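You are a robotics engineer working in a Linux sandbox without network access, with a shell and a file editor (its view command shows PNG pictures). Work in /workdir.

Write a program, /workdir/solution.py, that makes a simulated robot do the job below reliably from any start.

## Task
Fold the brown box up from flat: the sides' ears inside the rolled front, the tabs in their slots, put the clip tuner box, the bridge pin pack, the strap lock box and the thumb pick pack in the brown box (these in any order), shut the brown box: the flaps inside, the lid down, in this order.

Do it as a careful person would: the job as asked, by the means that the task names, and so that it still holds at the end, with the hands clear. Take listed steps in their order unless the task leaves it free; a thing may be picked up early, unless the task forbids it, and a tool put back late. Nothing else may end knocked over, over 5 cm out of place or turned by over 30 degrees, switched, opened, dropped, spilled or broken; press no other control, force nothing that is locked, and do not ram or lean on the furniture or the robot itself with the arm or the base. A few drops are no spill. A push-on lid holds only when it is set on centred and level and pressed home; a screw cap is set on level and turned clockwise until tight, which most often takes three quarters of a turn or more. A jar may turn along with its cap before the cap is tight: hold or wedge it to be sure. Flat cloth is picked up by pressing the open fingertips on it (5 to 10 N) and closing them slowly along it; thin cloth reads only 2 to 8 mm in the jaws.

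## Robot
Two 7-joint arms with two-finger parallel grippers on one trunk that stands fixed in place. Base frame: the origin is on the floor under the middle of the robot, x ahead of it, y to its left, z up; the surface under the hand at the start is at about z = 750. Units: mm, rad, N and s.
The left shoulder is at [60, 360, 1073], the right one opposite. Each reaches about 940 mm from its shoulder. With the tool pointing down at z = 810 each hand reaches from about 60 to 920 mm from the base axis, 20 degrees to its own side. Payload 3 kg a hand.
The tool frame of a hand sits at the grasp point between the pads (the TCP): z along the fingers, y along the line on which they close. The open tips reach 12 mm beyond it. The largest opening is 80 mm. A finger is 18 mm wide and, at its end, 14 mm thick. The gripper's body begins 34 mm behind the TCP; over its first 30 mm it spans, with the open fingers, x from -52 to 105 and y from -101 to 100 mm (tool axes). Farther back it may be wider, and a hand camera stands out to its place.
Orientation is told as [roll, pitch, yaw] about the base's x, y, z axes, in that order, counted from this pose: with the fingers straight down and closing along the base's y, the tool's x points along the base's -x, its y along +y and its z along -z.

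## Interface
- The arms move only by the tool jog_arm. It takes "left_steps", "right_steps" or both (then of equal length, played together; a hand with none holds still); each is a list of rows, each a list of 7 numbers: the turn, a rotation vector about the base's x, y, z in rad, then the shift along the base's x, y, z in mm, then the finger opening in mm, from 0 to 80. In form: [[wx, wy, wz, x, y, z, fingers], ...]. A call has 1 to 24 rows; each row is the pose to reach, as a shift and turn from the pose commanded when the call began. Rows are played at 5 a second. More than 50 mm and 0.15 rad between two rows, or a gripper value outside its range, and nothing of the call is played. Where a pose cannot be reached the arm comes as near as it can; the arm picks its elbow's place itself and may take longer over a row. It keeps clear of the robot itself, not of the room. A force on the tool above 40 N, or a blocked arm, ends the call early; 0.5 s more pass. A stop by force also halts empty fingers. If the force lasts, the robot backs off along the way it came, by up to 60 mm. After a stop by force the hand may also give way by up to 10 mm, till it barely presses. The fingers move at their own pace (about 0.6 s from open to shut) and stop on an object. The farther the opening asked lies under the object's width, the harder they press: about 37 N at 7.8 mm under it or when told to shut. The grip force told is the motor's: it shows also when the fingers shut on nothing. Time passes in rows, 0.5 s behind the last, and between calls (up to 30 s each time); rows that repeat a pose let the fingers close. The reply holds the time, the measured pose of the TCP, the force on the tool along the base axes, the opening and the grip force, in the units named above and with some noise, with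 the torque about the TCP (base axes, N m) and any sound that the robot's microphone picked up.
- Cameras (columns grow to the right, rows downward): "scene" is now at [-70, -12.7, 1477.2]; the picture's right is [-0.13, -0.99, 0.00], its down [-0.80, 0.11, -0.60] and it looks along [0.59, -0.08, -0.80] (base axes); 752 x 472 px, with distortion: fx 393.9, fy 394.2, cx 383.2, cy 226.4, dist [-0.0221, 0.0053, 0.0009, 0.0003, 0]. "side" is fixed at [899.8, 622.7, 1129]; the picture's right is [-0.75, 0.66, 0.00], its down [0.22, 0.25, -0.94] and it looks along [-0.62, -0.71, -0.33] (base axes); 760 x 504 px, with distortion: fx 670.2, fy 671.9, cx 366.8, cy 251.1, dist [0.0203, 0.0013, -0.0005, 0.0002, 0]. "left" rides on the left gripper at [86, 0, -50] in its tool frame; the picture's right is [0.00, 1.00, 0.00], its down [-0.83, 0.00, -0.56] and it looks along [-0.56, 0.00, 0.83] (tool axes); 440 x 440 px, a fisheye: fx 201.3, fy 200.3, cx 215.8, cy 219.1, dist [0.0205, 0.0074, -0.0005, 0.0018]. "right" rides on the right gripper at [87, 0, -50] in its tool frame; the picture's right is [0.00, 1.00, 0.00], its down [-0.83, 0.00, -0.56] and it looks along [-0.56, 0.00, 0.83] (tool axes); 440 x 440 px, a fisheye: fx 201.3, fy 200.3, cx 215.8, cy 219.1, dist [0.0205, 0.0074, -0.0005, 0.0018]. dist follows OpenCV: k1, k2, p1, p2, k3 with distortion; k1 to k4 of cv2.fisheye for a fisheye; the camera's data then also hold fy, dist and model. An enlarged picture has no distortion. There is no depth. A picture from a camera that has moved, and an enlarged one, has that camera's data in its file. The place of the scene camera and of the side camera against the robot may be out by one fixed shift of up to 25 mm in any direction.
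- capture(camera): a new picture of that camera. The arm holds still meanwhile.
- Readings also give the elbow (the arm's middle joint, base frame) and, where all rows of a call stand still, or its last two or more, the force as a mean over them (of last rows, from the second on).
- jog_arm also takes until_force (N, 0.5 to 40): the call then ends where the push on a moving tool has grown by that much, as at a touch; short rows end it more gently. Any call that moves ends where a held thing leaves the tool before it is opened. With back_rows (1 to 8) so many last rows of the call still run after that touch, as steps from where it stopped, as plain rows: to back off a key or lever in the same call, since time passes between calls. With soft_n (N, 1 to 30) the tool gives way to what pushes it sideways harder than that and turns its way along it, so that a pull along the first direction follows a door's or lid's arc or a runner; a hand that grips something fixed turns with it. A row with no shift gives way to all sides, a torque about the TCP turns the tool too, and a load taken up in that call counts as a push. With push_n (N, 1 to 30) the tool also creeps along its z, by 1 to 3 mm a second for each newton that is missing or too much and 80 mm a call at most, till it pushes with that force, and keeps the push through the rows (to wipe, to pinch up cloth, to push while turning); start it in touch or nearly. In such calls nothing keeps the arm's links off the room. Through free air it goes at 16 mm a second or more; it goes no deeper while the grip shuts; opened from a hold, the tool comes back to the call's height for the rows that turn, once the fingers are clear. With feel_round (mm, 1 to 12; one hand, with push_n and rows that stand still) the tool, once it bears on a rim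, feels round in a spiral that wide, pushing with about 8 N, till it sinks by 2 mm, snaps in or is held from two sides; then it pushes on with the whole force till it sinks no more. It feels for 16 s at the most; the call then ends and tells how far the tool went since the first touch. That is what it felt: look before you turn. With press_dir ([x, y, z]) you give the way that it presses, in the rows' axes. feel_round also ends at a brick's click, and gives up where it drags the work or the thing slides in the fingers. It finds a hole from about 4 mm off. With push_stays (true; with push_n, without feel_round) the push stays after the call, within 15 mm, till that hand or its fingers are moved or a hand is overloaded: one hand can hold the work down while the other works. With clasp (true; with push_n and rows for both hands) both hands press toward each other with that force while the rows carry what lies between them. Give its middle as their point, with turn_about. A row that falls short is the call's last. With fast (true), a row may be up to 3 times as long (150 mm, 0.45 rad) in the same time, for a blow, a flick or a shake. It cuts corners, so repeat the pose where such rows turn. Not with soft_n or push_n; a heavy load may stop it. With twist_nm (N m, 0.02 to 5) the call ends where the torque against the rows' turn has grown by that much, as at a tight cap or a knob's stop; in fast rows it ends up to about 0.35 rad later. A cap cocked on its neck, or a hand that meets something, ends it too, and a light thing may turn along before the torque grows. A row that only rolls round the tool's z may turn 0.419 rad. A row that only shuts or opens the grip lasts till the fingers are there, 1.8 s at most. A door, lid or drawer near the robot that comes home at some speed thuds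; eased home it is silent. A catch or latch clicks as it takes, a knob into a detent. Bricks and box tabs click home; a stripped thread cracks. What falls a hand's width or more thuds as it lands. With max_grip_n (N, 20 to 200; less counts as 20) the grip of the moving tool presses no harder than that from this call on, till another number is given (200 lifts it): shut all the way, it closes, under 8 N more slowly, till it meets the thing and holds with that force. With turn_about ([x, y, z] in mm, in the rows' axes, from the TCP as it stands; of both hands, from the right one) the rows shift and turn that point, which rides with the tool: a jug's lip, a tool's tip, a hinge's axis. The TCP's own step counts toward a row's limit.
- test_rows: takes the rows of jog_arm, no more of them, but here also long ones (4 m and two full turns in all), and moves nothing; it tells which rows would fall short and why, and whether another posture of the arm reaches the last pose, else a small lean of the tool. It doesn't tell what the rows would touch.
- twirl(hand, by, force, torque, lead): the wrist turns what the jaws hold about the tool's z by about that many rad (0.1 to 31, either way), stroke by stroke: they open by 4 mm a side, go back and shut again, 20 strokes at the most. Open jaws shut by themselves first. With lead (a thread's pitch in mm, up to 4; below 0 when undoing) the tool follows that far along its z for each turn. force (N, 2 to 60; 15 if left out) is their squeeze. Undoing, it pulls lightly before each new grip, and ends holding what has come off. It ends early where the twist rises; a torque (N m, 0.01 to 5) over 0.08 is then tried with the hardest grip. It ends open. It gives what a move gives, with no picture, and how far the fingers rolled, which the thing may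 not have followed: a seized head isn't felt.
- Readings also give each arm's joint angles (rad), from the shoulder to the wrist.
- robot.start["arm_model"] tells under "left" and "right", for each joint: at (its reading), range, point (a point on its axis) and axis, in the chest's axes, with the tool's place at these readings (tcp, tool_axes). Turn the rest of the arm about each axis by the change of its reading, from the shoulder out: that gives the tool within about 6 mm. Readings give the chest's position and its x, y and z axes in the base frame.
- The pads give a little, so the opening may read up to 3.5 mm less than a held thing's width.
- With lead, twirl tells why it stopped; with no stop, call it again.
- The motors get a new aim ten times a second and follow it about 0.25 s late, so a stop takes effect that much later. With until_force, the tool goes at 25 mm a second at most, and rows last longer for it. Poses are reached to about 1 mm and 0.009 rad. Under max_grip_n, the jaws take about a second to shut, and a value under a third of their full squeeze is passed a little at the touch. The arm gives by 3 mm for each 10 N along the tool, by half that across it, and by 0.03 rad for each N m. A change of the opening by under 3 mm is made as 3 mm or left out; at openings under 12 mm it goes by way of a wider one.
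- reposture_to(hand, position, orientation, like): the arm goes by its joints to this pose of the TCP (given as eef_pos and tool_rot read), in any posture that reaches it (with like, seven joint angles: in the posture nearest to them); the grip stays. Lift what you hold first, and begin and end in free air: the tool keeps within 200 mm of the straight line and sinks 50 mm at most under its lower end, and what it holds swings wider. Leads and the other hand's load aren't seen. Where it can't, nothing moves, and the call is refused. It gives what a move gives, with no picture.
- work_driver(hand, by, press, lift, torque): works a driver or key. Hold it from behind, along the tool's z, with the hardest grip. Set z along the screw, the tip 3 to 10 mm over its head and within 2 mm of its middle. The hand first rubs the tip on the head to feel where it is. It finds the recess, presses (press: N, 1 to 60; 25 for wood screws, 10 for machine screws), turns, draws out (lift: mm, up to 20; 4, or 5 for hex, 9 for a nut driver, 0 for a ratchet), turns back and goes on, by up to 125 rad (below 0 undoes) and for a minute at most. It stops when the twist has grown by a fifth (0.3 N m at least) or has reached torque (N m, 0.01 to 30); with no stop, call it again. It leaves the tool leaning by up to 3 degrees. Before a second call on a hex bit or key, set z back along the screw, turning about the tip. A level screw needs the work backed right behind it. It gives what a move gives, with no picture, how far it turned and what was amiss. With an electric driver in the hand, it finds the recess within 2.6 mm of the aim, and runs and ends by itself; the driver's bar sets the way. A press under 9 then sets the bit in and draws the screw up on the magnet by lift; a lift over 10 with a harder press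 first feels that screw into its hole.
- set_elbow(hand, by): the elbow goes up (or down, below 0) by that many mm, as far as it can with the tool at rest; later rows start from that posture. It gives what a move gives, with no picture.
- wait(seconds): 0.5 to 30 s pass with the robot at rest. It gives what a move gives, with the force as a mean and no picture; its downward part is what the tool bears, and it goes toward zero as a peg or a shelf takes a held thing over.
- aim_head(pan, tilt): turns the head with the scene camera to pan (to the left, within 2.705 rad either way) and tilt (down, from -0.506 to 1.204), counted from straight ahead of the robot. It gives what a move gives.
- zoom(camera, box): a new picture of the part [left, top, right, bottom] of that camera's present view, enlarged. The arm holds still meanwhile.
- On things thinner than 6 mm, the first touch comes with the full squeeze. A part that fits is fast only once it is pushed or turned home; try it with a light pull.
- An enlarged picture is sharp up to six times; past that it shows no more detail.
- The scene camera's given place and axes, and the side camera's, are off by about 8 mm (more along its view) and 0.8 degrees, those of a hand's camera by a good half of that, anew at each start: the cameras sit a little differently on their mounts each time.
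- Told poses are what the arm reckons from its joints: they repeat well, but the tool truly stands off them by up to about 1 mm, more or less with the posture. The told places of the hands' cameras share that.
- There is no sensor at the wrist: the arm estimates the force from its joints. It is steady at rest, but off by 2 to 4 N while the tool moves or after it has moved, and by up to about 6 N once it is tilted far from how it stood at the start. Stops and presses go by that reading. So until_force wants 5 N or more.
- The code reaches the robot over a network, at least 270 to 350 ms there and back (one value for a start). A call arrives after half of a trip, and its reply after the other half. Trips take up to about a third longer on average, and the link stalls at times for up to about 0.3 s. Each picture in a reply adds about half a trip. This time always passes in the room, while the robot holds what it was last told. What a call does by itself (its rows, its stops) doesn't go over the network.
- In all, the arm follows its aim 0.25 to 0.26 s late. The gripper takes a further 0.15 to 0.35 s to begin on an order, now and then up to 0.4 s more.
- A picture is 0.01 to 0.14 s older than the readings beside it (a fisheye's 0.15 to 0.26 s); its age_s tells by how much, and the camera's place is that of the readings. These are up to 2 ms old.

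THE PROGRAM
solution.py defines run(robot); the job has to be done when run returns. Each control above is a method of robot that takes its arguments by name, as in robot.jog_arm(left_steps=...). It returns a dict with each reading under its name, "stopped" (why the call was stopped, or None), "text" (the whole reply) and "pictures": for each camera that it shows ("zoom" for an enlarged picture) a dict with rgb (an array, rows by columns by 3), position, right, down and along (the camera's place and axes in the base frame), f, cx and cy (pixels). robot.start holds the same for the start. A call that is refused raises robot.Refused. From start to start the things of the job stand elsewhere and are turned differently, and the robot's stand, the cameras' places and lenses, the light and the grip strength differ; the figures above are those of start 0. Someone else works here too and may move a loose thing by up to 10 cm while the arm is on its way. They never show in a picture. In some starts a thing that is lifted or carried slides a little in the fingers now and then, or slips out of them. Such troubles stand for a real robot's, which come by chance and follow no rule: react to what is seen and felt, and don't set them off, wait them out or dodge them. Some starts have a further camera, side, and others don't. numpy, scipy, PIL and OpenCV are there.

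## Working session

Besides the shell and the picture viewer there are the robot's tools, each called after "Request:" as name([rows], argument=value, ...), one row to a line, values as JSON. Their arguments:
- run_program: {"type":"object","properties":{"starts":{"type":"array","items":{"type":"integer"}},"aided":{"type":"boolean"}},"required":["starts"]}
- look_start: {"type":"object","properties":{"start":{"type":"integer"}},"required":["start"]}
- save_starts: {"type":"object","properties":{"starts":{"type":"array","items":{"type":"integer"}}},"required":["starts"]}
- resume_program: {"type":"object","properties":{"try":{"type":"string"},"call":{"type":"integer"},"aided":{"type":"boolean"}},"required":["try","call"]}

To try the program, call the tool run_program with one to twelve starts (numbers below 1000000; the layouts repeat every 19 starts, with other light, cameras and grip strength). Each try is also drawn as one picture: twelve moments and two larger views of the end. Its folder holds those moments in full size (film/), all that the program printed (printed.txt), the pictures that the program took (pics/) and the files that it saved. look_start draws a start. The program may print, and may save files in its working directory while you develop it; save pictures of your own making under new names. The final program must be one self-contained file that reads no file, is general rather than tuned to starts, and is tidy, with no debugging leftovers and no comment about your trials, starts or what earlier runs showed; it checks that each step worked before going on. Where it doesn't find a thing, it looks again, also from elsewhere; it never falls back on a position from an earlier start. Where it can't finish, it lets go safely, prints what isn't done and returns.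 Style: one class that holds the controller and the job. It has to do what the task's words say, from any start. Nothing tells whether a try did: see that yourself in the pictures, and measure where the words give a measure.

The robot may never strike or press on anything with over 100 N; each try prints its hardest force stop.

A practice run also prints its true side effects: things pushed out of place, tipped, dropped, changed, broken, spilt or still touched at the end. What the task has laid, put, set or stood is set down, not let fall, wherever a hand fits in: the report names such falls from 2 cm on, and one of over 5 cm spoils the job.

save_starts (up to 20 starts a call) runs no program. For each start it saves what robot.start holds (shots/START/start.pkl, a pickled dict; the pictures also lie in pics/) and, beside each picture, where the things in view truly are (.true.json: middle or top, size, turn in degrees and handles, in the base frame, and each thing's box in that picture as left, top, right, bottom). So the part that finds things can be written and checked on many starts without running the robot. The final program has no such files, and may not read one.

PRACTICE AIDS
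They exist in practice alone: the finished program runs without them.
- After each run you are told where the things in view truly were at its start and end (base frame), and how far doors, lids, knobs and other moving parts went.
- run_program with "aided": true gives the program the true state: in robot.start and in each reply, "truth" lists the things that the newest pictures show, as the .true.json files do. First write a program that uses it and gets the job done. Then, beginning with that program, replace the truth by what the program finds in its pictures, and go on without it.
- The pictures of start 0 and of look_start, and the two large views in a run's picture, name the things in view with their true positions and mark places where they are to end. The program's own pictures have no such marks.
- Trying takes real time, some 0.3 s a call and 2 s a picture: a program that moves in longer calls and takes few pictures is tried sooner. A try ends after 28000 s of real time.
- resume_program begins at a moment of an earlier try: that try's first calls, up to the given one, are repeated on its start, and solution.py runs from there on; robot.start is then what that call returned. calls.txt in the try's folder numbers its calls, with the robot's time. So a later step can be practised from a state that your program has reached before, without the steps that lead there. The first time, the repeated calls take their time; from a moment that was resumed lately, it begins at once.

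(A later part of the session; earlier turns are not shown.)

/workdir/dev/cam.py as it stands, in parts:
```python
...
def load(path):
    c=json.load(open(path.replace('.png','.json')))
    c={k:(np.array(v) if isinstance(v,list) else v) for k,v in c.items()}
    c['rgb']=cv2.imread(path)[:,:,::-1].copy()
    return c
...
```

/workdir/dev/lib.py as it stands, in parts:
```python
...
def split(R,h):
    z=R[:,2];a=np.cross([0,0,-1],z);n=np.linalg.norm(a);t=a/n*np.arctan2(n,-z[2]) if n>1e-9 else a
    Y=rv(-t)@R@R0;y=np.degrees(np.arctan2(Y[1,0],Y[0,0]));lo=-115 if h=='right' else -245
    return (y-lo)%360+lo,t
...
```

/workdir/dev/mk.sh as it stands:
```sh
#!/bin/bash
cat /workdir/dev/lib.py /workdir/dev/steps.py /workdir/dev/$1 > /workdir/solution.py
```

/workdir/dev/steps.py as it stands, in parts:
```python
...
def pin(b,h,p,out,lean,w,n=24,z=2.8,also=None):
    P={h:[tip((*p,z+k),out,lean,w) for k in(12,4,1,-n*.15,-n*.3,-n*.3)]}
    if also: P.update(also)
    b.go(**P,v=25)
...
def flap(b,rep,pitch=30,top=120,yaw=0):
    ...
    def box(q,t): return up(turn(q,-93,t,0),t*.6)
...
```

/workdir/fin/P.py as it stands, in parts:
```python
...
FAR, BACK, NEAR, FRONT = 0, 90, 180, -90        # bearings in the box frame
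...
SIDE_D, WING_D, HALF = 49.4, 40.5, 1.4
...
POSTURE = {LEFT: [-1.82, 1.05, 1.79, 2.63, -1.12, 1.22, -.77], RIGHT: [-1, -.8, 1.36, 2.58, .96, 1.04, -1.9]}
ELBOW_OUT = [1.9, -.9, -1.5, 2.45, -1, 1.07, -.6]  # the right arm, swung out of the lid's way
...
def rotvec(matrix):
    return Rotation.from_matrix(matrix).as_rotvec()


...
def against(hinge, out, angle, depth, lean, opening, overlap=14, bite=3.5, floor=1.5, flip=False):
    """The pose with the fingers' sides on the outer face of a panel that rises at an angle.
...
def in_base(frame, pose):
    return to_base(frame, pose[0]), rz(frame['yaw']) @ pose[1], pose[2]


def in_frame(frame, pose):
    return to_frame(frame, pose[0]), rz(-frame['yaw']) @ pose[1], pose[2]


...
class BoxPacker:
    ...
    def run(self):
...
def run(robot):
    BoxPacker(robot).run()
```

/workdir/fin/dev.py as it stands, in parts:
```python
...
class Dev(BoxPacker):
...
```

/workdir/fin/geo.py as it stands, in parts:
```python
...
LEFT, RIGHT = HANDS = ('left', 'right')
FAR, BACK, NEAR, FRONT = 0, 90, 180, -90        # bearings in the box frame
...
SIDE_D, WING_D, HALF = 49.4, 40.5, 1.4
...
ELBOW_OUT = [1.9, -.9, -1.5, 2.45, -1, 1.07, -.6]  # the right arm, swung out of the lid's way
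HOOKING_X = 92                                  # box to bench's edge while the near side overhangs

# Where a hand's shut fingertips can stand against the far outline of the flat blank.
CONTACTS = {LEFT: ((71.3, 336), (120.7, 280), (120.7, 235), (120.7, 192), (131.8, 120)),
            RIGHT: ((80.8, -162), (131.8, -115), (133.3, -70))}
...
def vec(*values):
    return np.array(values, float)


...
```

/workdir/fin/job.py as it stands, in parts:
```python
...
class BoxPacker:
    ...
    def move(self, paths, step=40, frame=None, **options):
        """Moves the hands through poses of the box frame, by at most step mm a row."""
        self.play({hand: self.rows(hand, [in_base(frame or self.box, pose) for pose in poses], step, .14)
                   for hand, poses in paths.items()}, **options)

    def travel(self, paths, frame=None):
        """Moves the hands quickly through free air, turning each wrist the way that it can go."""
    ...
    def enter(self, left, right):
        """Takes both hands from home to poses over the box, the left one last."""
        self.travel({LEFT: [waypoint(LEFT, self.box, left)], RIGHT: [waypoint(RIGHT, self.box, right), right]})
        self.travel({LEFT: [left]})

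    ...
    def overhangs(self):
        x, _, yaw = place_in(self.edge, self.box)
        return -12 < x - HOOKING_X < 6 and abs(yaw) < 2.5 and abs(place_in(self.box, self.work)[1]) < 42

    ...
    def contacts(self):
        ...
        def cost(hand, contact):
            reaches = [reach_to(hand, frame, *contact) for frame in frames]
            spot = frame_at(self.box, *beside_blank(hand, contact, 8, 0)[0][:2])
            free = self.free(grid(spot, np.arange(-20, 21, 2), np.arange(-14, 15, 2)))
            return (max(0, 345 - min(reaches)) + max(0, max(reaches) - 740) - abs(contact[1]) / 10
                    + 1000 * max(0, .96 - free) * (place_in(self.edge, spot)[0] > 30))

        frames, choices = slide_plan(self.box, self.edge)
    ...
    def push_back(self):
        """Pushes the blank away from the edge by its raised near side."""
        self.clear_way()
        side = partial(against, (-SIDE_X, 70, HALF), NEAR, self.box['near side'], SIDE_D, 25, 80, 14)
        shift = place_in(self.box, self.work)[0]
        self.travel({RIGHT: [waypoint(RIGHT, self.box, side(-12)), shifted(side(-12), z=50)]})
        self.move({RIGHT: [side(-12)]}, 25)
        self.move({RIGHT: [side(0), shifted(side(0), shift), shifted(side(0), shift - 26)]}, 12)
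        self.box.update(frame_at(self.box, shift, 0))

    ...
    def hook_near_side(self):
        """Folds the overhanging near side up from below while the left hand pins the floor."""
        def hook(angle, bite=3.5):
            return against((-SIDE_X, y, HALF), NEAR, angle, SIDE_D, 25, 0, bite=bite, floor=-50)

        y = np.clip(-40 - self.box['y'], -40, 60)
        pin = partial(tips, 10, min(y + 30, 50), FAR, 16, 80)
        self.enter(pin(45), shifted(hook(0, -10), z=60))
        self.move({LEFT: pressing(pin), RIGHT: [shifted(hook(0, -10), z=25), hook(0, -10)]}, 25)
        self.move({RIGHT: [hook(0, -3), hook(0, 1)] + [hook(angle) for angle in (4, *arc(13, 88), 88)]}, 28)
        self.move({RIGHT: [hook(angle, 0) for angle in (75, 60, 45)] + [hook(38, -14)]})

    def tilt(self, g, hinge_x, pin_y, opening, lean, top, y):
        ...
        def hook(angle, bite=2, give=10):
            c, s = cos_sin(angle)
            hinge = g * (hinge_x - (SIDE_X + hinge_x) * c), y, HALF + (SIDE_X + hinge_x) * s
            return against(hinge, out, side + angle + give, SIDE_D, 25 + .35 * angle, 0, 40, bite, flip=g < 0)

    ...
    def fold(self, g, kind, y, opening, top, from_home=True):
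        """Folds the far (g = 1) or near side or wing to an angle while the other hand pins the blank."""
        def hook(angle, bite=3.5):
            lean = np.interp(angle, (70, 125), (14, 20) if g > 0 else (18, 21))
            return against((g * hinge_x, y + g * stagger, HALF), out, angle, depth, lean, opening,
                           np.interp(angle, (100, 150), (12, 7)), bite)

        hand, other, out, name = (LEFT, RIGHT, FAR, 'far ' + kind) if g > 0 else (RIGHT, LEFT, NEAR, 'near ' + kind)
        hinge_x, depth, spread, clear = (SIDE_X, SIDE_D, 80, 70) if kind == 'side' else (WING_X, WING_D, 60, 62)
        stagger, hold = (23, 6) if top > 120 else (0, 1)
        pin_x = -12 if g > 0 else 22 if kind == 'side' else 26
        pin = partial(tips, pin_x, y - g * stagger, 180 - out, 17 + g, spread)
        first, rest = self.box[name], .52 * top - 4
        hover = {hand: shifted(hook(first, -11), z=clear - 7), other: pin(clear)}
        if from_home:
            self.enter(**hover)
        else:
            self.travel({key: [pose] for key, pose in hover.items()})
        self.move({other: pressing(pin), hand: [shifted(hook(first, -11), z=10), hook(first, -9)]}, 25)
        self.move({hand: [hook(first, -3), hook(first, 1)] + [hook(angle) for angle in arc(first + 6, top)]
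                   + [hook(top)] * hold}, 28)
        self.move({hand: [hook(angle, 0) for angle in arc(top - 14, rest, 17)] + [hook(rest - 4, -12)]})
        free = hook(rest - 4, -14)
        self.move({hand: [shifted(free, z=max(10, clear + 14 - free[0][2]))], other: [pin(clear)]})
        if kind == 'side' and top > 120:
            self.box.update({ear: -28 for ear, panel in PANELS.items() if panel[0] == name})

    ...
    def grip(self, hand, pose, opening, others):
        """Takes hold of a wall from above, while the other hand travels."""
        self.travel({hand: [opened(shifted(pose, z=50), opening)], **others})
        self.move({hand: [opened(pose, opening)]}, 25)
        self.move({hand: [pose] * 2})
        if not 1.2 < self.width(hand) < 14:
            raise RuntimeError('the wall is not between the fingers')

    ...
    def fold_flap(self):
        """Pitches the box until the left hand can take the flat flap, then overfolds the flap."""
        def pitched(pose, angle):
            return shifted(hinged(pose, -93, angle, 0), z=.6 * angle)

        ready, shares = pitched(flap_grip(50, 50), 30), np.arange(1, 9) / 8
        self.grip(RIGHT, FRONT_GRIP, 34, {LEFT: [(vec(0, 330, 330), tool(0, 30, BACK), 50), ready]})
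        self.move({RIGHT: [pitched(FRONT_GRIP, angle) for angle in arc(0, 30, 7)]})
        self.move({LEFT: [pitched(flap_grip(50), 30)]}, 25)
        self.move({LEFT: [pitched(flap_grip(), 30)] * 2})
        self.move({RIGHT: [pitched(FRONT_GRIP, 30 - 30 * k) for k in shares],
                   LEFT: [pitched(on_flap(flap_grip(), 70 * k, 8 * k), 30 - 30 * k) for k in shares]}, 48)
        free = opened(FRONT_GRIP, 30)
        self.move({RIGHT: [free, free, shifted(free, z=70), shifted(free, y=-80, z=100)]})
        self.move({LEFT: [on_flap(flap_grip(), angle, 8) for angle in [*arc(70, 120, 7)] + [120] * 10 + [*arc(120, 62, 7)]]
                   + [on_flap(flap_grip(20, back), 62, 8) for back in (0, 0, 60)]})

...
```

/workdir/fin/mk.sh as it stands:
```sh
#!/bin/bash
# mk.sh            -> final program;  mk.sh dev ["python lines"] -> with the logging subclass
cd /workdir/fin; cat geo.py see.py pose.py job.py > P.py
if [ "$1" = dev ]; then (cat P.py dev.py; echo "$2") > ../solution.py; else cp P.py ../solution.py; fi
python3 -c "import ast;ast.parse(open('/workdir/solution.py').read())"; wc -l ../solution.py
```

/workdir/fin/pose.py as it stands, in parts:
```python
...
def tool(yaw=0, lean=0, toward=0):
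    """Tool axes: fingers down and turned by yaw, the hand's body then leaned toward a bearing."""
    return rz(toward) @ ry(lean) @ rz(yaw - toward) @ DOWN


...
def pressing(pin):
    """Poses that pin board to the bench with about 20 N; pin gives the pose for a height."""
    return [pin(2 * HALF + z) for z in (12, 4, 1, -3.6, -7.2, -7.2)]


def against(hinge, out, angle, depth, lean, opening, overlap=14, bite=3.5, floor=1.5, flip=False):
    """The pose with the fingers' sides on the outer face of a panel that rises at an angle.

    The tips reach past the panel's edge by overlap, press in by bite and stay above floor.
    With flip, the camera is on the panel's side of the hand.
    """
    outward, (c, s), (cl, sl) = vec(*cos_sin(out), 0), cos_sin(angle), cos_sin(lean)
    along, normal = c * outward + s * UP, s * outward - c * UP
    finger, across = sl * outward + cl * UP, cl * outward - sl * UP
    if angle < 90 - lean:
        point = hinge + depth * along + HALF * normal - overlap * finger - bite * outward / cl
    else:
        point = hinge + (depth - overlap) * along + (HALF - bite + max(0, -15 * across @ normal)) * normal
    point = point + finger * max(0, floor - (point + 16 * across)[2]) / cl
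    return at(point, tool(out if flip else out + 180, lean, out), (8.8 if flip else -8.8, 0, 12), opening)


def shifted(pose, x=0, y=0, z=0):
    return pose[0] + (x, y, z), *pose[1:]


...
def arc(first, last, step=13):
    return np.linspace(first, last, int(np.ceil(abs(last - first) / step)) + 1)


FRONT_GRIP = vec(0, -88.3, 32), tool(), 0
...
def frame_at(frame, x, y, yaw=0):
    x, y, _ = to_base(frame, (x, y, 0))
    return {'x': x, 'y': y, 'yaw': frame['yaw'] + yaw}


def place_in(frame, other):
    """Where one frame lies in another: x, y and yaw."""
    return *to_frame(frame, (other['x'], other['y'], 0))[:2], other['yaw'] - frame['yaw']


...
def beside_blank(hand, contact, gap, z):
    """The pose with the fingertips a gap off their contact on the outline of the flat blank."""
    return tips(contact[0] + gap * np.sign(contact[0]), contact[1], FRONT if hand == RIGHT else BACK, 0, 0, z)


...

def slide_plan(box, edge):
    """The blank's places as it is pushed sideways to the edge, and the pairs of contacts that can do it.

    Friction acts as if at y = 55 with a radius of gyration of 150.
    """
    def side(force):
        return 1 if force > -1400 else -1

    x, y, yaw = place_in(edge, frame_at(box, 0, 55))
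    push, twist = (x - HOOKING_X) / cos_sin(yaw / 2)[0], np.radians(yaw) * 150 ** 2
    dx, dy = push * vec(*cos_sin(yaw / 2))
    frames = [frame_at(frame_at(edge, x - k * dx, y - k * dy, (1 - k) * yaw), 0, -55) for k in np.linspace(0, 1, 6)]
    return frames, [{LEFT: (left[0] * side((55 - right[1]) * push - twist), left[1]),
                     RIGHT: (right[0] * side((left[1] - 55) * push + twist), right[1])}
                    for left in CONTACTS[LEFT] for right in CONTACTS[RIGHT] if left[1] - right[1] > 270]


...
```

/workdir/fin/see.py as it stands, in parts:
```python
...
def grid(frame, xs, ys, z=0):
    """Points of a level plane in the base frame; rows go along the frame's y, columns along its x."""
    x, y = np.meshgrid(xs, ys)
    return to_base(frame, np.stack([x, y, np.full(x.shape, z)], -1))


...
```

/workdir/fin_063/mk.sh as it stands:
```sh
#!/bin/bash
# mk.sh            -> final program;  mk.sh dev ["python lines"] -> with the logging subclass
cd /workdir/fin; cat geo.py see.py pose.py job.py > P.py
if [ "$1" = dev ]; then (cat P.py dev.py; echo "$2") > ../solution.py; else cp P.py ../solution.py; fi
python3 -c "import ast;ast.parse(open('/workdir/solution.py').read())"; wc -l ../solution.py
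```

View /tmp/v.png

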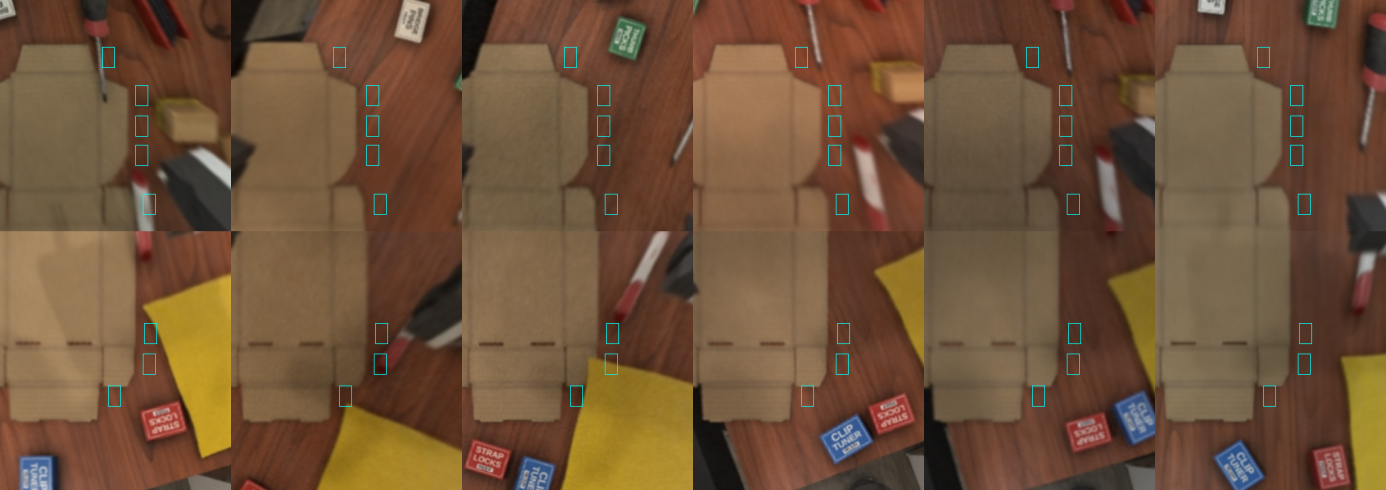

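```bash
cd /workdir/fin; cp -r /workdir/fin /workdir/fin_067; python3 - <<'E'
def sub(f,a,b):
    s=open(f).read();assert s.count(a)==1,(f,a,s.count(a));open(f,'w').write(s.replace(a,b))
sub('geo.py',"HOOKING_X = 92                                  # box to bench's edge while the near side overhangs\n","")
sub('pose.py',"overlap=14, bite=3.5, floor=1.5, flip=False","overlap=14, bite=3.5, floor=2.5, flip=False")
sub('pose.py','''def slide_plan(box, edge):''','''def hooking_range(edge):
    """How far from the bench's edge the box may lie for a finger to get under its near side, clear of the robot's stand."""
    return np.clip(307 - edge['x'], 80, 95), 102


def slide_plan(box, edge):''')
sub('pose.py',"(x - HOOKING_X) / cos_sin","(x + 1 - np.mean(hooking_range(edge))) / cos_sin")
sub('pose.py'," for left in CONTACTS[LEFT] for right in CONTACTS[RIGHT] if left[1] - right[1] > 270]"," for left in CONTACTS[LEFT] for right in CONTACTS[RIGHT]]")
sub('job.py',"""        x, _, yaw = place_in(self.edge, self.box)
        return -12 < x - HOOKING_X < 6 and abs(yaw)""","""        (x, _, yaw), (least, most) = place_in(self.edge, self.box), hooking_range(self.edge)
        return least < x < most and abs(yaw)""")
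sub('job.py',"""            spot = frame_at(self.box, *beside_blank(hand, contact, 8, 0)[0][:2])
            free = self.free(grid(spot, np.arange(-20, 21, 2), np.arange(-14, 15, 2)))
            return (max(0, 345 - min(reaches)) + max(0, max(reaches) - 740) - abs(contact[1]) / 10
                    + 1000 * max(0, .96 - free) * (place_in(self.edge, spot)[0] > 30))
""","""            spots = [frame_at(frame, *beside_blank(hand, contact, 8, 0)[0][:2]) for frame in frames]
            free = min([self.free(grid(spot, np.arange(-20, 21, 2), np.arange(-16, 17, 2)))
                        for spot in spots if place_in(self.edge, spot)[0] > 30], default=1)
            return (3 * max(0, 340 - min(reaches)) + max(0, max(reaches) - 740) - abs(contact[1]) / 10
                    + 1000 * max(0, .97 - free))
""")
sub('job.py',"self.box['near side'], SIDE_D, 25, 80, 14)","self.box['near side'], SIDE_D, 5, 80, 14)")
sub('job.py',"""        self.enter(pin(45), shifted(hook(0, -10), z=60))
        self.move({LEFT: pressing(pin), RIGHT: [shifted(hook(0, -10), z=25), hook(0, -10)]}, 25)
        self.move({RIGHT: [hook(0, -3), hook(0, 1)]""","""        self.enter(pin(45), shifted(hook(0, -5), z=60))
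        self.move({LEFT: pressing(pin), RIGHT: [shifted(hook(0, -5), z=25), hook(0, -5)]}, 25)
        self.move({RIGHT: [hook(0, -2), hook(0, 1)]""")
sub('job.py',"25 + .35 * angle, 0, 40, bite, flip=g < 0)","25 + .35 * angle, 0, 40, bite, 5, g < 0)")
sub('job.py','''        """Pitches the box until the left hand can take the flat flap, then overfolds the flap."""''','''        """Squares the box up and pitches it until the left hand can take the flat flap, then overfolds the flap."""''')
sub('job.py',"""        self.grip(RIGHT, FRONT_GRIP, 34, {LEFT: [(vec(0, 330, 330), tool(0, 30, BACK), 50), ready]})
        self.move({RIGHT: [pitched(FRONT_GRIP, angle) for angle in arc(0, 30, 7)]})
""","""        self.grip(RIGHT, FRONT_GRIP, 34, {})
        self.box.update(frame_at(self.work, np.clip(465 - self.work['x'], 0, 40), place_in(self.work, self.box)[1] - 20))
        self.travel({LEFT: [(vec(0, 330, 330), tool(0, 30, BACK), 50), ready]})
        self.move({RIGHT: [pitched(FRONT_GRIP, angle) for angle in arc(7, 30, 7)]}, 15)
""")
E
./mk.sh dev; cat kmap.py | head -30; OMP_NUM_THREADS=1 timeout 500 python3 ksim.py
```

```text
1545 ../solution.py
"""top-down maps with the low fingertips and hand bodies of a dry run"""
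import ksim
from ksim import *
class Rec(Fake):
    def __init__(s,S): s.low=[];super().__init__(S)
    def note(s,e):
        for h in HANDS:
            p,R=s.cmd[h];w=s.w[h] if s.w[h]>0 else 3
            ys=w/2+vec(0,15);pts=[(x,y,12) for x in(-9,9) for y in(*ys,*-ys)]+[(x,y,-34) for x in(-20,31) for y in(-101,101)]+[(113,0,-52),(-52,0,-40)]
            q=p+vec(*pts)@R.T;s.low+=[(*a,'pa' in s.tag[:2]) for a in q if a[2]<750+33]
ksim.Fake=Rec
def one(n):
    j=Dry(n)
    with suppress(KeyError): j.run()
    V=[make_view(c,p) for c,p in j.S['pictures'].items() if c in('scene',)];v=V[0];e={**j.edge,'x':j.work['x'],'y':j.work['y']};x0=place_in(j.edge,j.work)[0];e=frame_at(e,-x0,0)
    T={t['name']:t for f in glob.glob(f'/workdir/shots/{n}/pics/*.true.json') for t in json.load(open(f))['things']};b=T['brown box'];b=dict(x=b['centre'][0],y=b['centre'][1],yaw=b['yaw'])
    _,er,_=fit_box([v],search_box([v],b,30,3),['x','y','yaw']) ; f=fit_box([v],search_box([v],b,30,3),['x','y','yaw'])[0];v['position']=v['position']+(b['x']-f['x'],b['y']-f['y'],0)
    k=1.6;xs=np.arange(430,-60,-k);ys=np.arange(560,-480,-k);im=sample(j.S['pictures']['scene']['rgb'],project(v,grid(e,xs,ys,5))).transpose(1,0,2)[:,:,::-1].copy()
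    def dot(P,c,r=0):
        for x,y,_ in to_frame(e,P): cv2.circle(im,(int((560-y)/k),int((430-x)/k)),r,c,-1)
    dot(swept([j.work]),(255,255,255));L=np.array(j.robot.low);dot(L[L[:,3]==0,:3],(0,255,0),1);dot(L[L[:,3]==1,:3],(255,255,0),1)
    for h in HANDS:
        for r in(240,320,755): dot(vec(*[(SHOULDER[h][0]+r*np.cos(a),SHOULDER[h][1]+r*np.sin(a),0) for a in np.arange(-2,2,8/r)]),(0,0,255) if h==RIGHT else (255,0,255))
    cv2.putText(im,f"{n} X={x0:.0f} ({j.work['x']:.0f},{j.work['y']:.0f})",(5,20),0,.6,(0,255,255),2);return im
if __name__=='__main__':
    import multiprocessing as mp
    L=[int(a) for a in sys.argv[1:]]
    with mp.Pool(2) as p: I=p.map(one,L)
    I+=[I[0]*0]*(len(I)%2);cv2.imwrite('/tmp/v.png',np.vstack([np.hstack(I[i:i+2]) for i in range(0,len(I),2)]))
0 work(465,-114) t=635 end=-376 bridg(66,398)>(70,470)L0 thumb(194,428)>(190,480)L0 C336,-162++
     near back ear 85: arms=9,fold_ear1105
1 work(473,-79) t=556 end=-380 C336,-162++
     near back ear 85: arms=11,fold_ear1105
2 work(465,-62) t=629 end=-332 bridg(204,415)>(200,420)L0 thumb(60,341)>(80,420)L0 strap(266,-193)>(270,-240)L0 C336,-162++
3 work(465,-104) t=617 end=-356 clip (102,-237)>(100,-260)L0 C336,-162++ bridg(61,443)>(90,440)L4
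     near back ear 85: arms=9,fold_ear1105
4 work(422,-68) t=647 end=-384 thumb(158,428)>(160,460)L0 bridg(52,409)>(130,540)L20 C336,-162++ clip (88,-269)>(130,-270)L8
5 work(377,-43) t=638 end=-360 strap(192,-277)>(190,-300)L0 clip (100,-301)>(260,-310)L20 C336,-115++ bridg(73,458)>(140,500)L24
     near wing18: l=0.01,4,tilt1050 sing=-0.22,l,tilt1050
6 work(465,-31) t=578 end=-384 clip (53,-244)>(70,-260)L0 C120,-162-+
7 work(414,-36) t=619 end=-368 thumb(248,340)>(270,380)L0 clip (75,-251)>(140,-270)L12 C280,-162++ bridg(77,420)>(140,420)L16
8 work(465,-107) t=576 end=-344 C336,-162++
     near back ear 85: arms=9,fold_ear1105
9 work(542,-46) t=542 end=-416 C336,-162++
10 work(384,-50) t=653 end=-340 thumb(196,366)>(200,400)L0 strap(188,-251)>(190,-260)L0 clip (46,-241)>(250,-270)L28 C280,-162++ bridg(146,468)>(170,470)L4
     far wing18: r=0.01,2,tilt1051
     near wing18: arms=-29,tilt1051 sing=-0.0,l,tilt1050
     near front ear84: r=0.02,4,fold_ear1105
11 work(465,-114) t=607 end=-324 thumb(178,414)>(180,410)L0 strap(235,-219)>(230,-240)L0 C336,-162++
     near back ear 85: arms=8,fold_ear1105
12 work(396,-50) t=609 end=-344 strap(207,-266)>(210,-270)L0 clip (130,-267)>(270,-280)L4 C280,-115++
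     near back ear 85: arms=12,fold_ear1105
13 work(447,12) t=597 end=-408 bridg(89,398)>(100,420)L0 thumb(92,246)>(180,420)L0 C192,-162++
14 work(423,-77) t=622 end=-348 bridg(145,401)>(140,480)L0 thumb(225,367)>(270,460)L0 C120,-162-+
     near back ear 85: arms=12,fold_ear1105
15 work(465,-56) t=580 end=-368 clip (78,-216)>(80,-260)L0 C336,-162++
16 work(484,-133) t=12 end=-400 FAIL clip (57,-285)
17 work(372,-42) t=643 end=-368 strap(233,-312)>(230,-320)L0 clip (120,-269)>(160,-330)L8 C280,-115++ bridg(83,427)>(160,450)L24
     far side16: r=0.03,2,tilt1051
     near wing18: l=0.0,4,tilt1050 sing=-0.24,l,tilt1050
18 work(391,-53) t=652 end=-332 thumb(278,455)>(270,560)L0 clip (113,-257)>(130,-270)L4 bridg(124,480)>(160,590)L4 C235,-162++
     near wing18: l=0.02,3,tilt1050 sing=-0.18,l,tilt1050
```

```bash
cd /workdir/fin; cat > krec.py <<'E'
"""records the paths of dry runs as test_rows segments"""
import ksim
from ksim import *
class Rec(Fake):
    def __init__(s,S): s.path=[];super().__init__(S)
    def note(s,e): s.path.append((s.tag,[s.cmd[h] for h in HANDS]))
ksim.Fake=Rec
def thin(P,n=23):
    X=np.array([np.concatenate([np.r_[p,(R*150).ravel()] for p,R in row]) for row in P]);keep=[0,len(P)-1]
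    while len(keep)<min(n+1,len(P)):
        best=(0,0)
        for a,b in zip(keep,keep[1:]):
            if b-a<2: continue
            d=X[b]-X[a];Y=X[a+1:b]-X[a];t=np.clip(Y@d/(d@d+1e-9),0,1);e=np.linalg.norm(Y-t[:,None]*d,axis=1);best=max(best,(e.max(),a+1+e.argmax()))
        if best[0]<1: break
        keep=sorted(keep+[best[1]])
    return [P[k] for k in keep[:-1]]
class D(Dry):
    segs=None
    def go_home(s):
        r=s.robot;n=len(r.path);tag=r.tag;super().go_home()
        if s.segs is None: s.segs=[]
        elif len(r.path)>4: s.segs.append((tag,s.posture[RIGHT] is ELBOW_OUT,dict(s.box),thin([s.first]+[p for _,p in r.path])))
        r.path=[];s.first=[r.cmd[h] for h in HANDS]
    def latch(s): super().latch();s.box.update(frame_at(s.box,8,16))
def one(n):
    j=D(n)
    with suppress(KeyError): j.run()
    return n,j.segs
if __name__=='__main__':
    import multiprocessing as mp
    with mp.Pool(2) as p: R=dict(p.map(one,[int(a) for a in sys.argv[1:]] or range(19),1))
    pickle.dump(R,open('/tmp/segs.pkl','wb'));print({n:len(s) for n,s in R.items()})
E
cat > probe.py <<'E'

def probe(s):
    import re
    R = pickle.load(open('/tmp/segs.pkl', 'rb')); s.box = dict(x=440, y=-60, yaw=0); s.edge = dict(x=280, y=-60, yaw=0); out = {}
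    for elbow in (False, True):
        s.posture[RIGHT] = ELBOW_OUT if elbow else POSTURE[RIGHT]; s.go_home()
        for n, segs in R.items():
            for k, (tag, e, box, rows) in enumerate(segs):
                if e != elbow or not re.search(ONLY, tag): continue
                for name, (dx, dy, yaw) in VARIANTS.items():
                    if name != '0' and re.search('park|pack|bring|start', tag) or elbow and yaw > 0 and 0: continue
                    if re.search('flap|lid|near side44|push', tag): yaw = yaw / 3
                    new = frame_at(box, dx, dy, yaw); kw = {}
                    for i, hand in enumerate(HANDS):
                        place, axes, _ = s.aims[hand]; P = [in_base(new, in_frame(box, (*row[i], 40))) for row in rows]
                        kw[hand + '_steps'] = [vec(*rotvec(a @ axes.T), *(p - place), w).tolist() for p, a, w in P]
                    try: t = s.robot.r.test_rows(**kw)['text']
                    except s.robot.Refused as x: t = 'REFUSED ' + str(x)
                    out[n, k, tag, name] = t, [[in_frame(box, (*row[i], 0)) for i in (0, 1)] for row in rows]
    pickle.dump(out, open('/tmp/probe.pkl', 'wb'))
    raise SystemExit
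Dev.fold_up = probe
ONLY = '.'
VARIANTS = {'0': (0, 0, 0), '+': (0, 40, 5), '-': (0, -40, 5)}
E
cat > pshow.py <<'E'
import pickle,re,sys,numpy as np
O=pickle.load(open('/tmp/probe.pkl','rb'));G={}
for (n,k,tag,v),(t,rows) in O.items():
    if 'every row' in t: continue
    if 'REFUSED' in t: G.setdefault((tag,'REF',t[8:60]),[]).append(f'{n}{v}');continue
    for m in re.finditer(r'(left|right) hand would fall short: row ([\d, ]+)[^(]*\(row (\d+): ([^;]*); short by ([\d.]+) mm and ([\d.]+) rad',t):
        h,rs,r,why,mm,rad=m.groups();p=rows[int(r)-1][h=='right'][0]
        if float(mm)<3 and float(rad)<.03: continue
        G.setdefault((tag,h[0],why[-22:]),[]).append(f"{n}{v.strip('0')}:{float(mm):.0f}@({p[0]:.0f},{p[1]:.0f},{p[2]:.0f})x{len(rs.split(','))}")
print(len(O),'tests')
for k,v in sorted(G.items()): print(*k,'|',*v[:int(sys.argv[1]) if sys.argv[1:] else 9],f'[{len(v)}]')
E
OMP_NUM_THREADS=1 timeout 500 python3 krec.py; ./mk.sh dev "$(cat probe.py)"
```

```text
{0: 24, 1: 21, 2: 24, 3: 23, 4: 25, 5: 25, 6: 22, 7: 24, 8: 22, 9: 21, 10: 25, 11: 23, 12: 23, 13: 23, 14: 24, 15: 22, 16: 0, 17: 25, 18: 25}
1568 ../solution.py
```

Request:
resume_program(try="067_start5", call=54)

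```text
start 5: the program ran to its end; ended at 552 s after 1004 calls; force stops 0; side effects: none; picture: runs/069_start5/film.png
truly, at the start (base frame, mm): brown box middle [330.0, 4.0, 751.0], turned -17.0 degrees; clip tuner box middle [317.0, -297.0, 759.0], turned -78.0 degrees; brown box inside top [330.0, 6.0, 753.0], turned -17.0 degrees; bridge pin pack middle [290.0, 462.0, 758.0], turned -162.0 degrees; strap lock box middle [409.0, -273.0, 759.0], turned -159.0 degrees; thumb pick pack middle [458.0, 434.0, 758.0], turned -90.0 degrees; microfibre cloth middle [637.0, -202.0, 753.0], its own corners [[502.0, -90.0, 753.0], [523.0, -328.0, 754.0], [764.0, -309.0, 753.0], [743.0, -71.0, 753.0]], 100% lying open; brown box lid flap middle [425.0, 325.0, 751.0], turned to 0.0 degrees (shut 90.0, open 0.0); marker pen middle [535.0, 40.0, 759.0], turned -99.0 degrees; cross screwdriver middle [545.0, 320.0, 765.0], turned -97.0 degrees; brown box lid middle [395.0, 223.0, 751.0], turned to 0.0 degrees (shut 90.0, open 0.0); brown box right lid wing middle [476.0, 202.0, 751.0], turned to 0.0 degrees (shut 90.0, open 0.0); felt oiling block middle [612.0, 80.0, 763.0], turned 18.0 degrees; brown box right side middle [420.0, -23.0, 751.0], turned to -0.0 degrees (shut 90.0, open 0.0); brown box left lid wing middle [315.0, 250.0, 751.0], turned to 0.0 degrees (shut 90.0, open 0.0); brown box right front ear middle [386.0, -135.0, 751.0], turned to -0.0 degrees (shut 90.0, open 0.0)
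truly, at the end (base frame, mm): brown box middle [297.0, -41.0, 752.0], turned -3.0 degrees; clip tuner box middle [484.0, -296.0, 759.0], turned -81.0 degrees; brown box inside top [297.0, -40.0, 753.0], turned -3.0 degrees; bridge pin pack middle [290.0, 462.0, 758.0], turned -162.0 degrees; strap lock box middle [412.0, -296.0, 759.0], turned 180.0 degrees; thumb pick pack middle [458.0, 434.0, 758.0], turned -90.0 degrees; cross screwdriver middle [545.0, 320.0, 765.0], turned -97.0 degrees; largest hex key middle [627.0, 330.0, 765.0], turned to -0.0 degrees (shut 0.0, open 180.0); brown box right front ear middle [386.0, -163.0, 752.0], turned to 0.0 degrees (shut 90.0, open 0.0); second hex key middle [633.0, 336.0, 765.0], turned to -0.0 degrees (shut 0.0, open 180.0); third hex key middle [638.0, 342.0, 765.0], turned to -0.0 degrees (shut 0.0, open 180.0); smallest hex key middle [641.0, 347.0, 765.0], turned to -0.0 degrees (shut 0.0, open 180.0); folding hex key set middle [635.0, 330.0, 761.0], turned -78.0 degrees; rusty stripped screw middle [559.0, 469.0, 753.0], turned 39.0 degrees; microfibre cloth middle [637.0, -202.0, 753.0], its own corners [[502.0, -90.0, 753.0], [523.0, -328.0, 754.0], [764.0, -309.0, 753.0], [743.0, -71.0, 753.0]], 100% lying open; rusty stripped screw middle [598.0, 452.0, 753.0], turned -49.0 degrees
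truly, parts that move: brown box lid flap turns from 90 (shut) to 0 (open) degrees: 0 at the start, 0 to 0 on the way, -0 at the end; brown box lid turns from 90 (shut) to 0 (open) degrees: 0 at the start, 0 to 0 on the way, -0 at the end; brown box right lid wing turns from 90 (shut) to 0 (open) degrees: 0 at the start, 0 to 0 on the way, -0 at the end; brown box right side turns from 90 (shut) to 0 (open) degrees: -0 at the start, -0 to -0 on the way, 0 at the end; brown box left lid wing turns from 90 (shut) to 0 (open) degrees: 0 at the start, 0 to 0 on the way, 0 at the end; brown box right front ear turns from 90 (shut) to 0 (open) degrees: -0 at the start, -0 to -0 on the way, 0 at the end; brown box inner wall turns from 90 (shut) to 0 (open) degrees: 0 at the start, 0 to 0 on the way, 0 at the end; brown box wall top turns from 90 (shut) to 0 (open) degrees: 0 at the start, 0 to 0 on the way, 0 at the end
```

```bash
cd /workdir/fin; tail -5 $(ls -d ../runs/* | tail -1)/log.txt | cut -c1-300; python3 pshow.py
```

```text
resumed ir/runs/067_start5/state.pkl ["bring the blank to the bench's edge "]
  shot 1 end [-143.   19.    2.] -3.0
END 487.0 19
997 tests
near back ear 85 l  meet the robot's body | 5+:12@(-117,104,82)x5 10+:142@(-15,285,140)x4 13+:5@(-117,104,82)x1 17+:12@(-117,104,82)x5 18+:163@(-13,285,140)x4 [5]
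near front ear84 r (1 is at the shoulder) | 10-:13@(-117,-102,76)x1 17-:4@(-117,-102,76)x1 [2]
near wing18 l  meet the robot's body | 5+:151@(-79,225,83)x11 7+:106@(-79,225,83)x10 10+:134@(-79,225,83)x11 12+:102@(-79,225,83)x10 17+:156@(-79,225,83)x11 18+:136@(-79,225,83)x11 [6]
near wing18 r the arm is stretched | 9+:16@(133,62,79)x8 [1]
```

```bash
cd /workdir/fin; sed -i 's/L=np.array(j.robot.low);/L=np.array(j.robot.low).reshape(-1,4);/' kmap.py; python3 - <<'E'
import pickle,glob,json,cv2,numpy as np
for n in (16,35):
    fs=glob.glob(f'/workdir/shots/{n}/pics/*.true.json')
    T={t['name']:t for f in fs for t in json.load(open(f))['things']}
    print(n,[(k,t['centre'][:2],t['yaw']) for k,t in T.items() if 'centre' in t and (k in('brown box','clip tuner box','bridge pin pack','strap lock box','thumb pick pack','cross screwdriver','marker pen'))])
print(glob.glob('/workdir/shots/16/pics/*.png'))
E
python3 kmap.py 16; python3 - <<'E'
import cv2,numpy as np
a=cv2.imread('/tmp/v.png');a=a[:,:a.shape[1]//2];b=cv2.imread('/workdir/shots/16/pics/000_scene.png')
b=cv2.resize(b,(int(b.shape[1]*460/b.shape[0]),460));a=cv2.resize(a,(b.shape[1],int(a.shape[0]*b.shape[1]/a.shape[1])))
cv2.imwrite('/tmp/v.png',np.vstack([a,b]))
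E
```

```text
16 [('brown box', [571.0, -3.0], -35.0), ('clip tuner box', [318.0, -154.0], -103.0), ('bridge pin pack', [843.0, 287.0], 110.0), ('strap lock box', [451.0, -298.0], -110.0), ('thumb pick pack', [867.0, 168.0], -116.0)]
35 []
['/workdir/shots/16/pics/000_scene.png', '/workdir/shots/16/pics/000_left.png', '/workdir/shots/16/pics/000_right.png', '/workdir/shots/16/pics/000_side.png']
```

View /tmp/v.png

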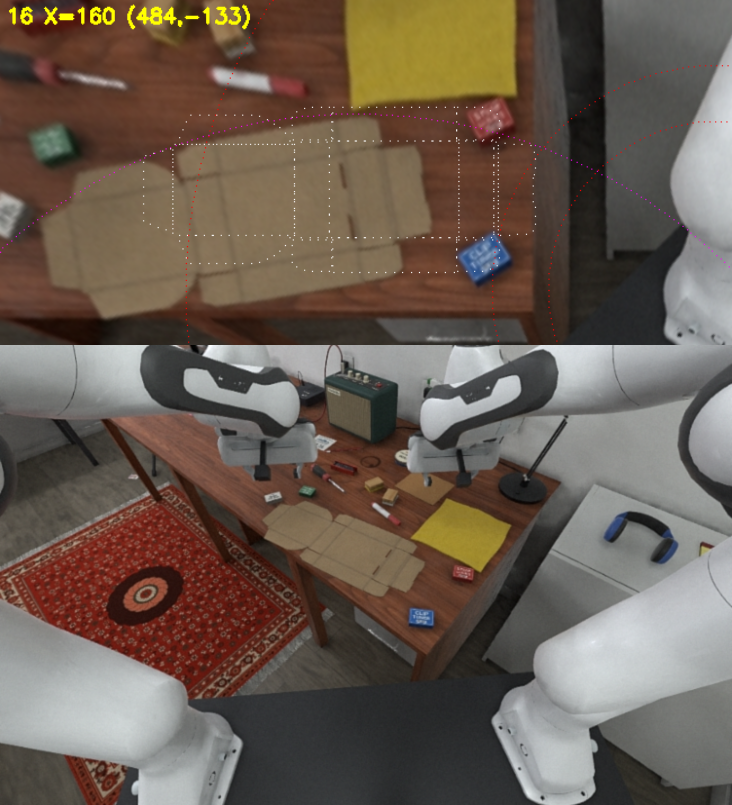

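```bash
cd /workdir/fin; python3 - <<'E'
def sub(f,a,b):
    s=open(f).read();assert s.count(a)==1,(f,a,s.count(a));open(f,'w').write(s.replace(a,b))
sub('job.py',"lean = np.interp(angle, (70, 125), (14, 20) if g > 0 else (18, 21))","lean = np.interp(angle, (20, 70, 125), (7, 14, 20) if g > 0 else (18, 18, 21))")
E
./mk.sh dev; cat > kg.py <<'E'
import ksim
from ksim import *
class D(Dry):
    def survey(s):
        super().survey();s.work=frame_at(s.edge,s.X,s.Y);s.box=frame_at(s.edge,92,s.Y)
    def clear_way(s): pass
    def pack(s): pass
def one(a):
    j=D(16);j.X,j.Y=a;j.run();o=[]
    for tag,d in j.robot.stat.items():
        bad={k:v for k,v in d.items() if {'arms':v[0]<8,'l':v[0]<.04,'r':v[0]<.04,'own':v[0]<25,'err':v[0]>2,'sing':v[0]<.05}[k]}
        if bad: o.append(tag+': '+' '.join(k+'='+','.join(map(str,v)) for k,v in bad.items()))
    return str(a)+''.join('\n     '+x for x in o)
if __name__=='__main__':
    import multiprocessing as mp
    with mp.Pool(2) as p:
        for r in p.imap(one,[(100,y) for y in(-30,-60,-90,-120)]): print(r)
E
OMP_NUM_THREADS=1 python3 kg.py
```

```text
1545 ../solution.py
(100, -30)
     far side16: arms=-15,tilt1051
     far side50: arms=-17,fold1079
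     far wing18: r=0.02,2,tilt1051
     near wing and 88: arms=-57,fold1074 r=0.03,3,fold1074 err=314,go_home757
     flap62: err=129,fold_fla1197
(100, -60)
     far side16: arms=-1,tilt1051
     far side50: arms=-4,fold1079
     far wing18: r=0.01,2,tilt1051
     near wing and 88: arms=-54,fold1079
     roll front in90: sing=0.0,r,roll_fro1154
     flap62: err=11,fold_fla1189
(100, -90)
     far side16: r=0.03,2,tilt1051
     far wing18: r=0.02,2,tilt1051
     near wing and 88: arms=-38,fold1079
     roll front in90: arms=4,roll_fro1160 r=0.0,5,go_home756 err=48,go_home757 sing=-0.57,r,go_home756
(100, -120)
     far side16: r=0.03,2,tilt1051
     far wing18: r=0.02,2,tilt1051
     near wing and 88: arms=-21,fold1079
     roll front in90: r=0.03,4,grip1113
     swing lid over90: sing=-0.19,r,close_li1364
```

```bash
cd /workdir/fin; python3 - <<'E'
def sub(f,a,b):
    s=open(f).read();assert s.count(a)==1,(f,a,s.count(a));open(f,'w').write(s.replace(a,b))
sub('job.py',"""            return against((g * hinge_x, y + g * stagger, HALF), out""","""            return against((g * hinge_x, y + stagger, HALF), out""")
sub('job.py',"""        hand, other, out, name = (LEFT, RIGHT, FAR, 'far ' + kind) if g > 0 else (RIGHT, LEFT, NEAR, 'near ' + kind)
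""","""        left_side = -1 if kind == 'wing' and self.edge['yaw'] < -25 else 1     # so that the arms do not cross
        hand, other = HANDS[::g * left_side]
        out, name = (FAR, 'far ' + kind) if g > 0 else (NEAR, 'near ' + kind)
""")
sub('job.py',"stagger, hold = (23, 6) if top > 120 else (0, 1)","stagger, hold = (23 * g * left_side, 6) if top > 120 else (0, 1)")
sub('job.py',"pin = partial(tips, pin_x, y - g * stagger,","pin = partial(tips, pin_x, y - stagger,")
E
./mk.sh dev; sed -i 's/(-30,-60,-90,-120)/(-60,-75,-90,-105,-120,-135)/' kg.py; OMP_NUM_THREADS=1 python3 kg.py
```

```text
1547 ../solution.py
(100, -60)
     far side16: arms=-1,tilt1051
     far side50: arms=-4,fold1081
     far wing18: r=0.01,2,tilt1051
     near wing and 88: r=0.0,3,fold1076
     roll front in90: sing=0.0,r,roll_fro1156
     flap62: err=11,fold_fla1191
(100, -75)
     far side16: arms=5,tilt1051 r=0.03,2,tilt1051
     far side50: arms=2,fold1081
     far wing18: r=0.0,2,tilt1051
     roll front in90: sing=-0.06,r,roll_fro1156
(100, -90)
     far side16: r=0.03,2,tilt1051
     far wing18: r=0.02,2,tilt1051
     roll front in90: arms=4,roll_fro1162 r=0.0,5,go_home756 err=48,go_home757 sing=-0.57,r,go_home756
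(100, -105)
     far side16: r=0.02,2,tilt1051
     far wing18: r=0.01,2,tilt1051
     roll front in90: r=0.0,1,go_home757 err=71,go_home757 sing=-0.58,r,latch1170
     swing lid over90: err=3,close_li1366 sing=-0.17,r,close_li1366
(100, -120)
     far side16: r=0.03,2,tilt1051
     far wing18: r=0.02,2,tilt1051
     roll front in90: r=0.03,4,grip1115
     swing lid over90: sing=-0.19,r,close_li1366
(100, -135)
     far side16: r=0.03,2,tilt1051
     far wing18: r=0.02,2,tilt1051
     roll front in90: r=0.0,1,go_home757 own=20,r,grip1115 err=79,go_home757 sing=-0.57,r,go_home756
     swing lid over90: own=20,r,close_li1366 sing=-0.07,r,close_li1366
```

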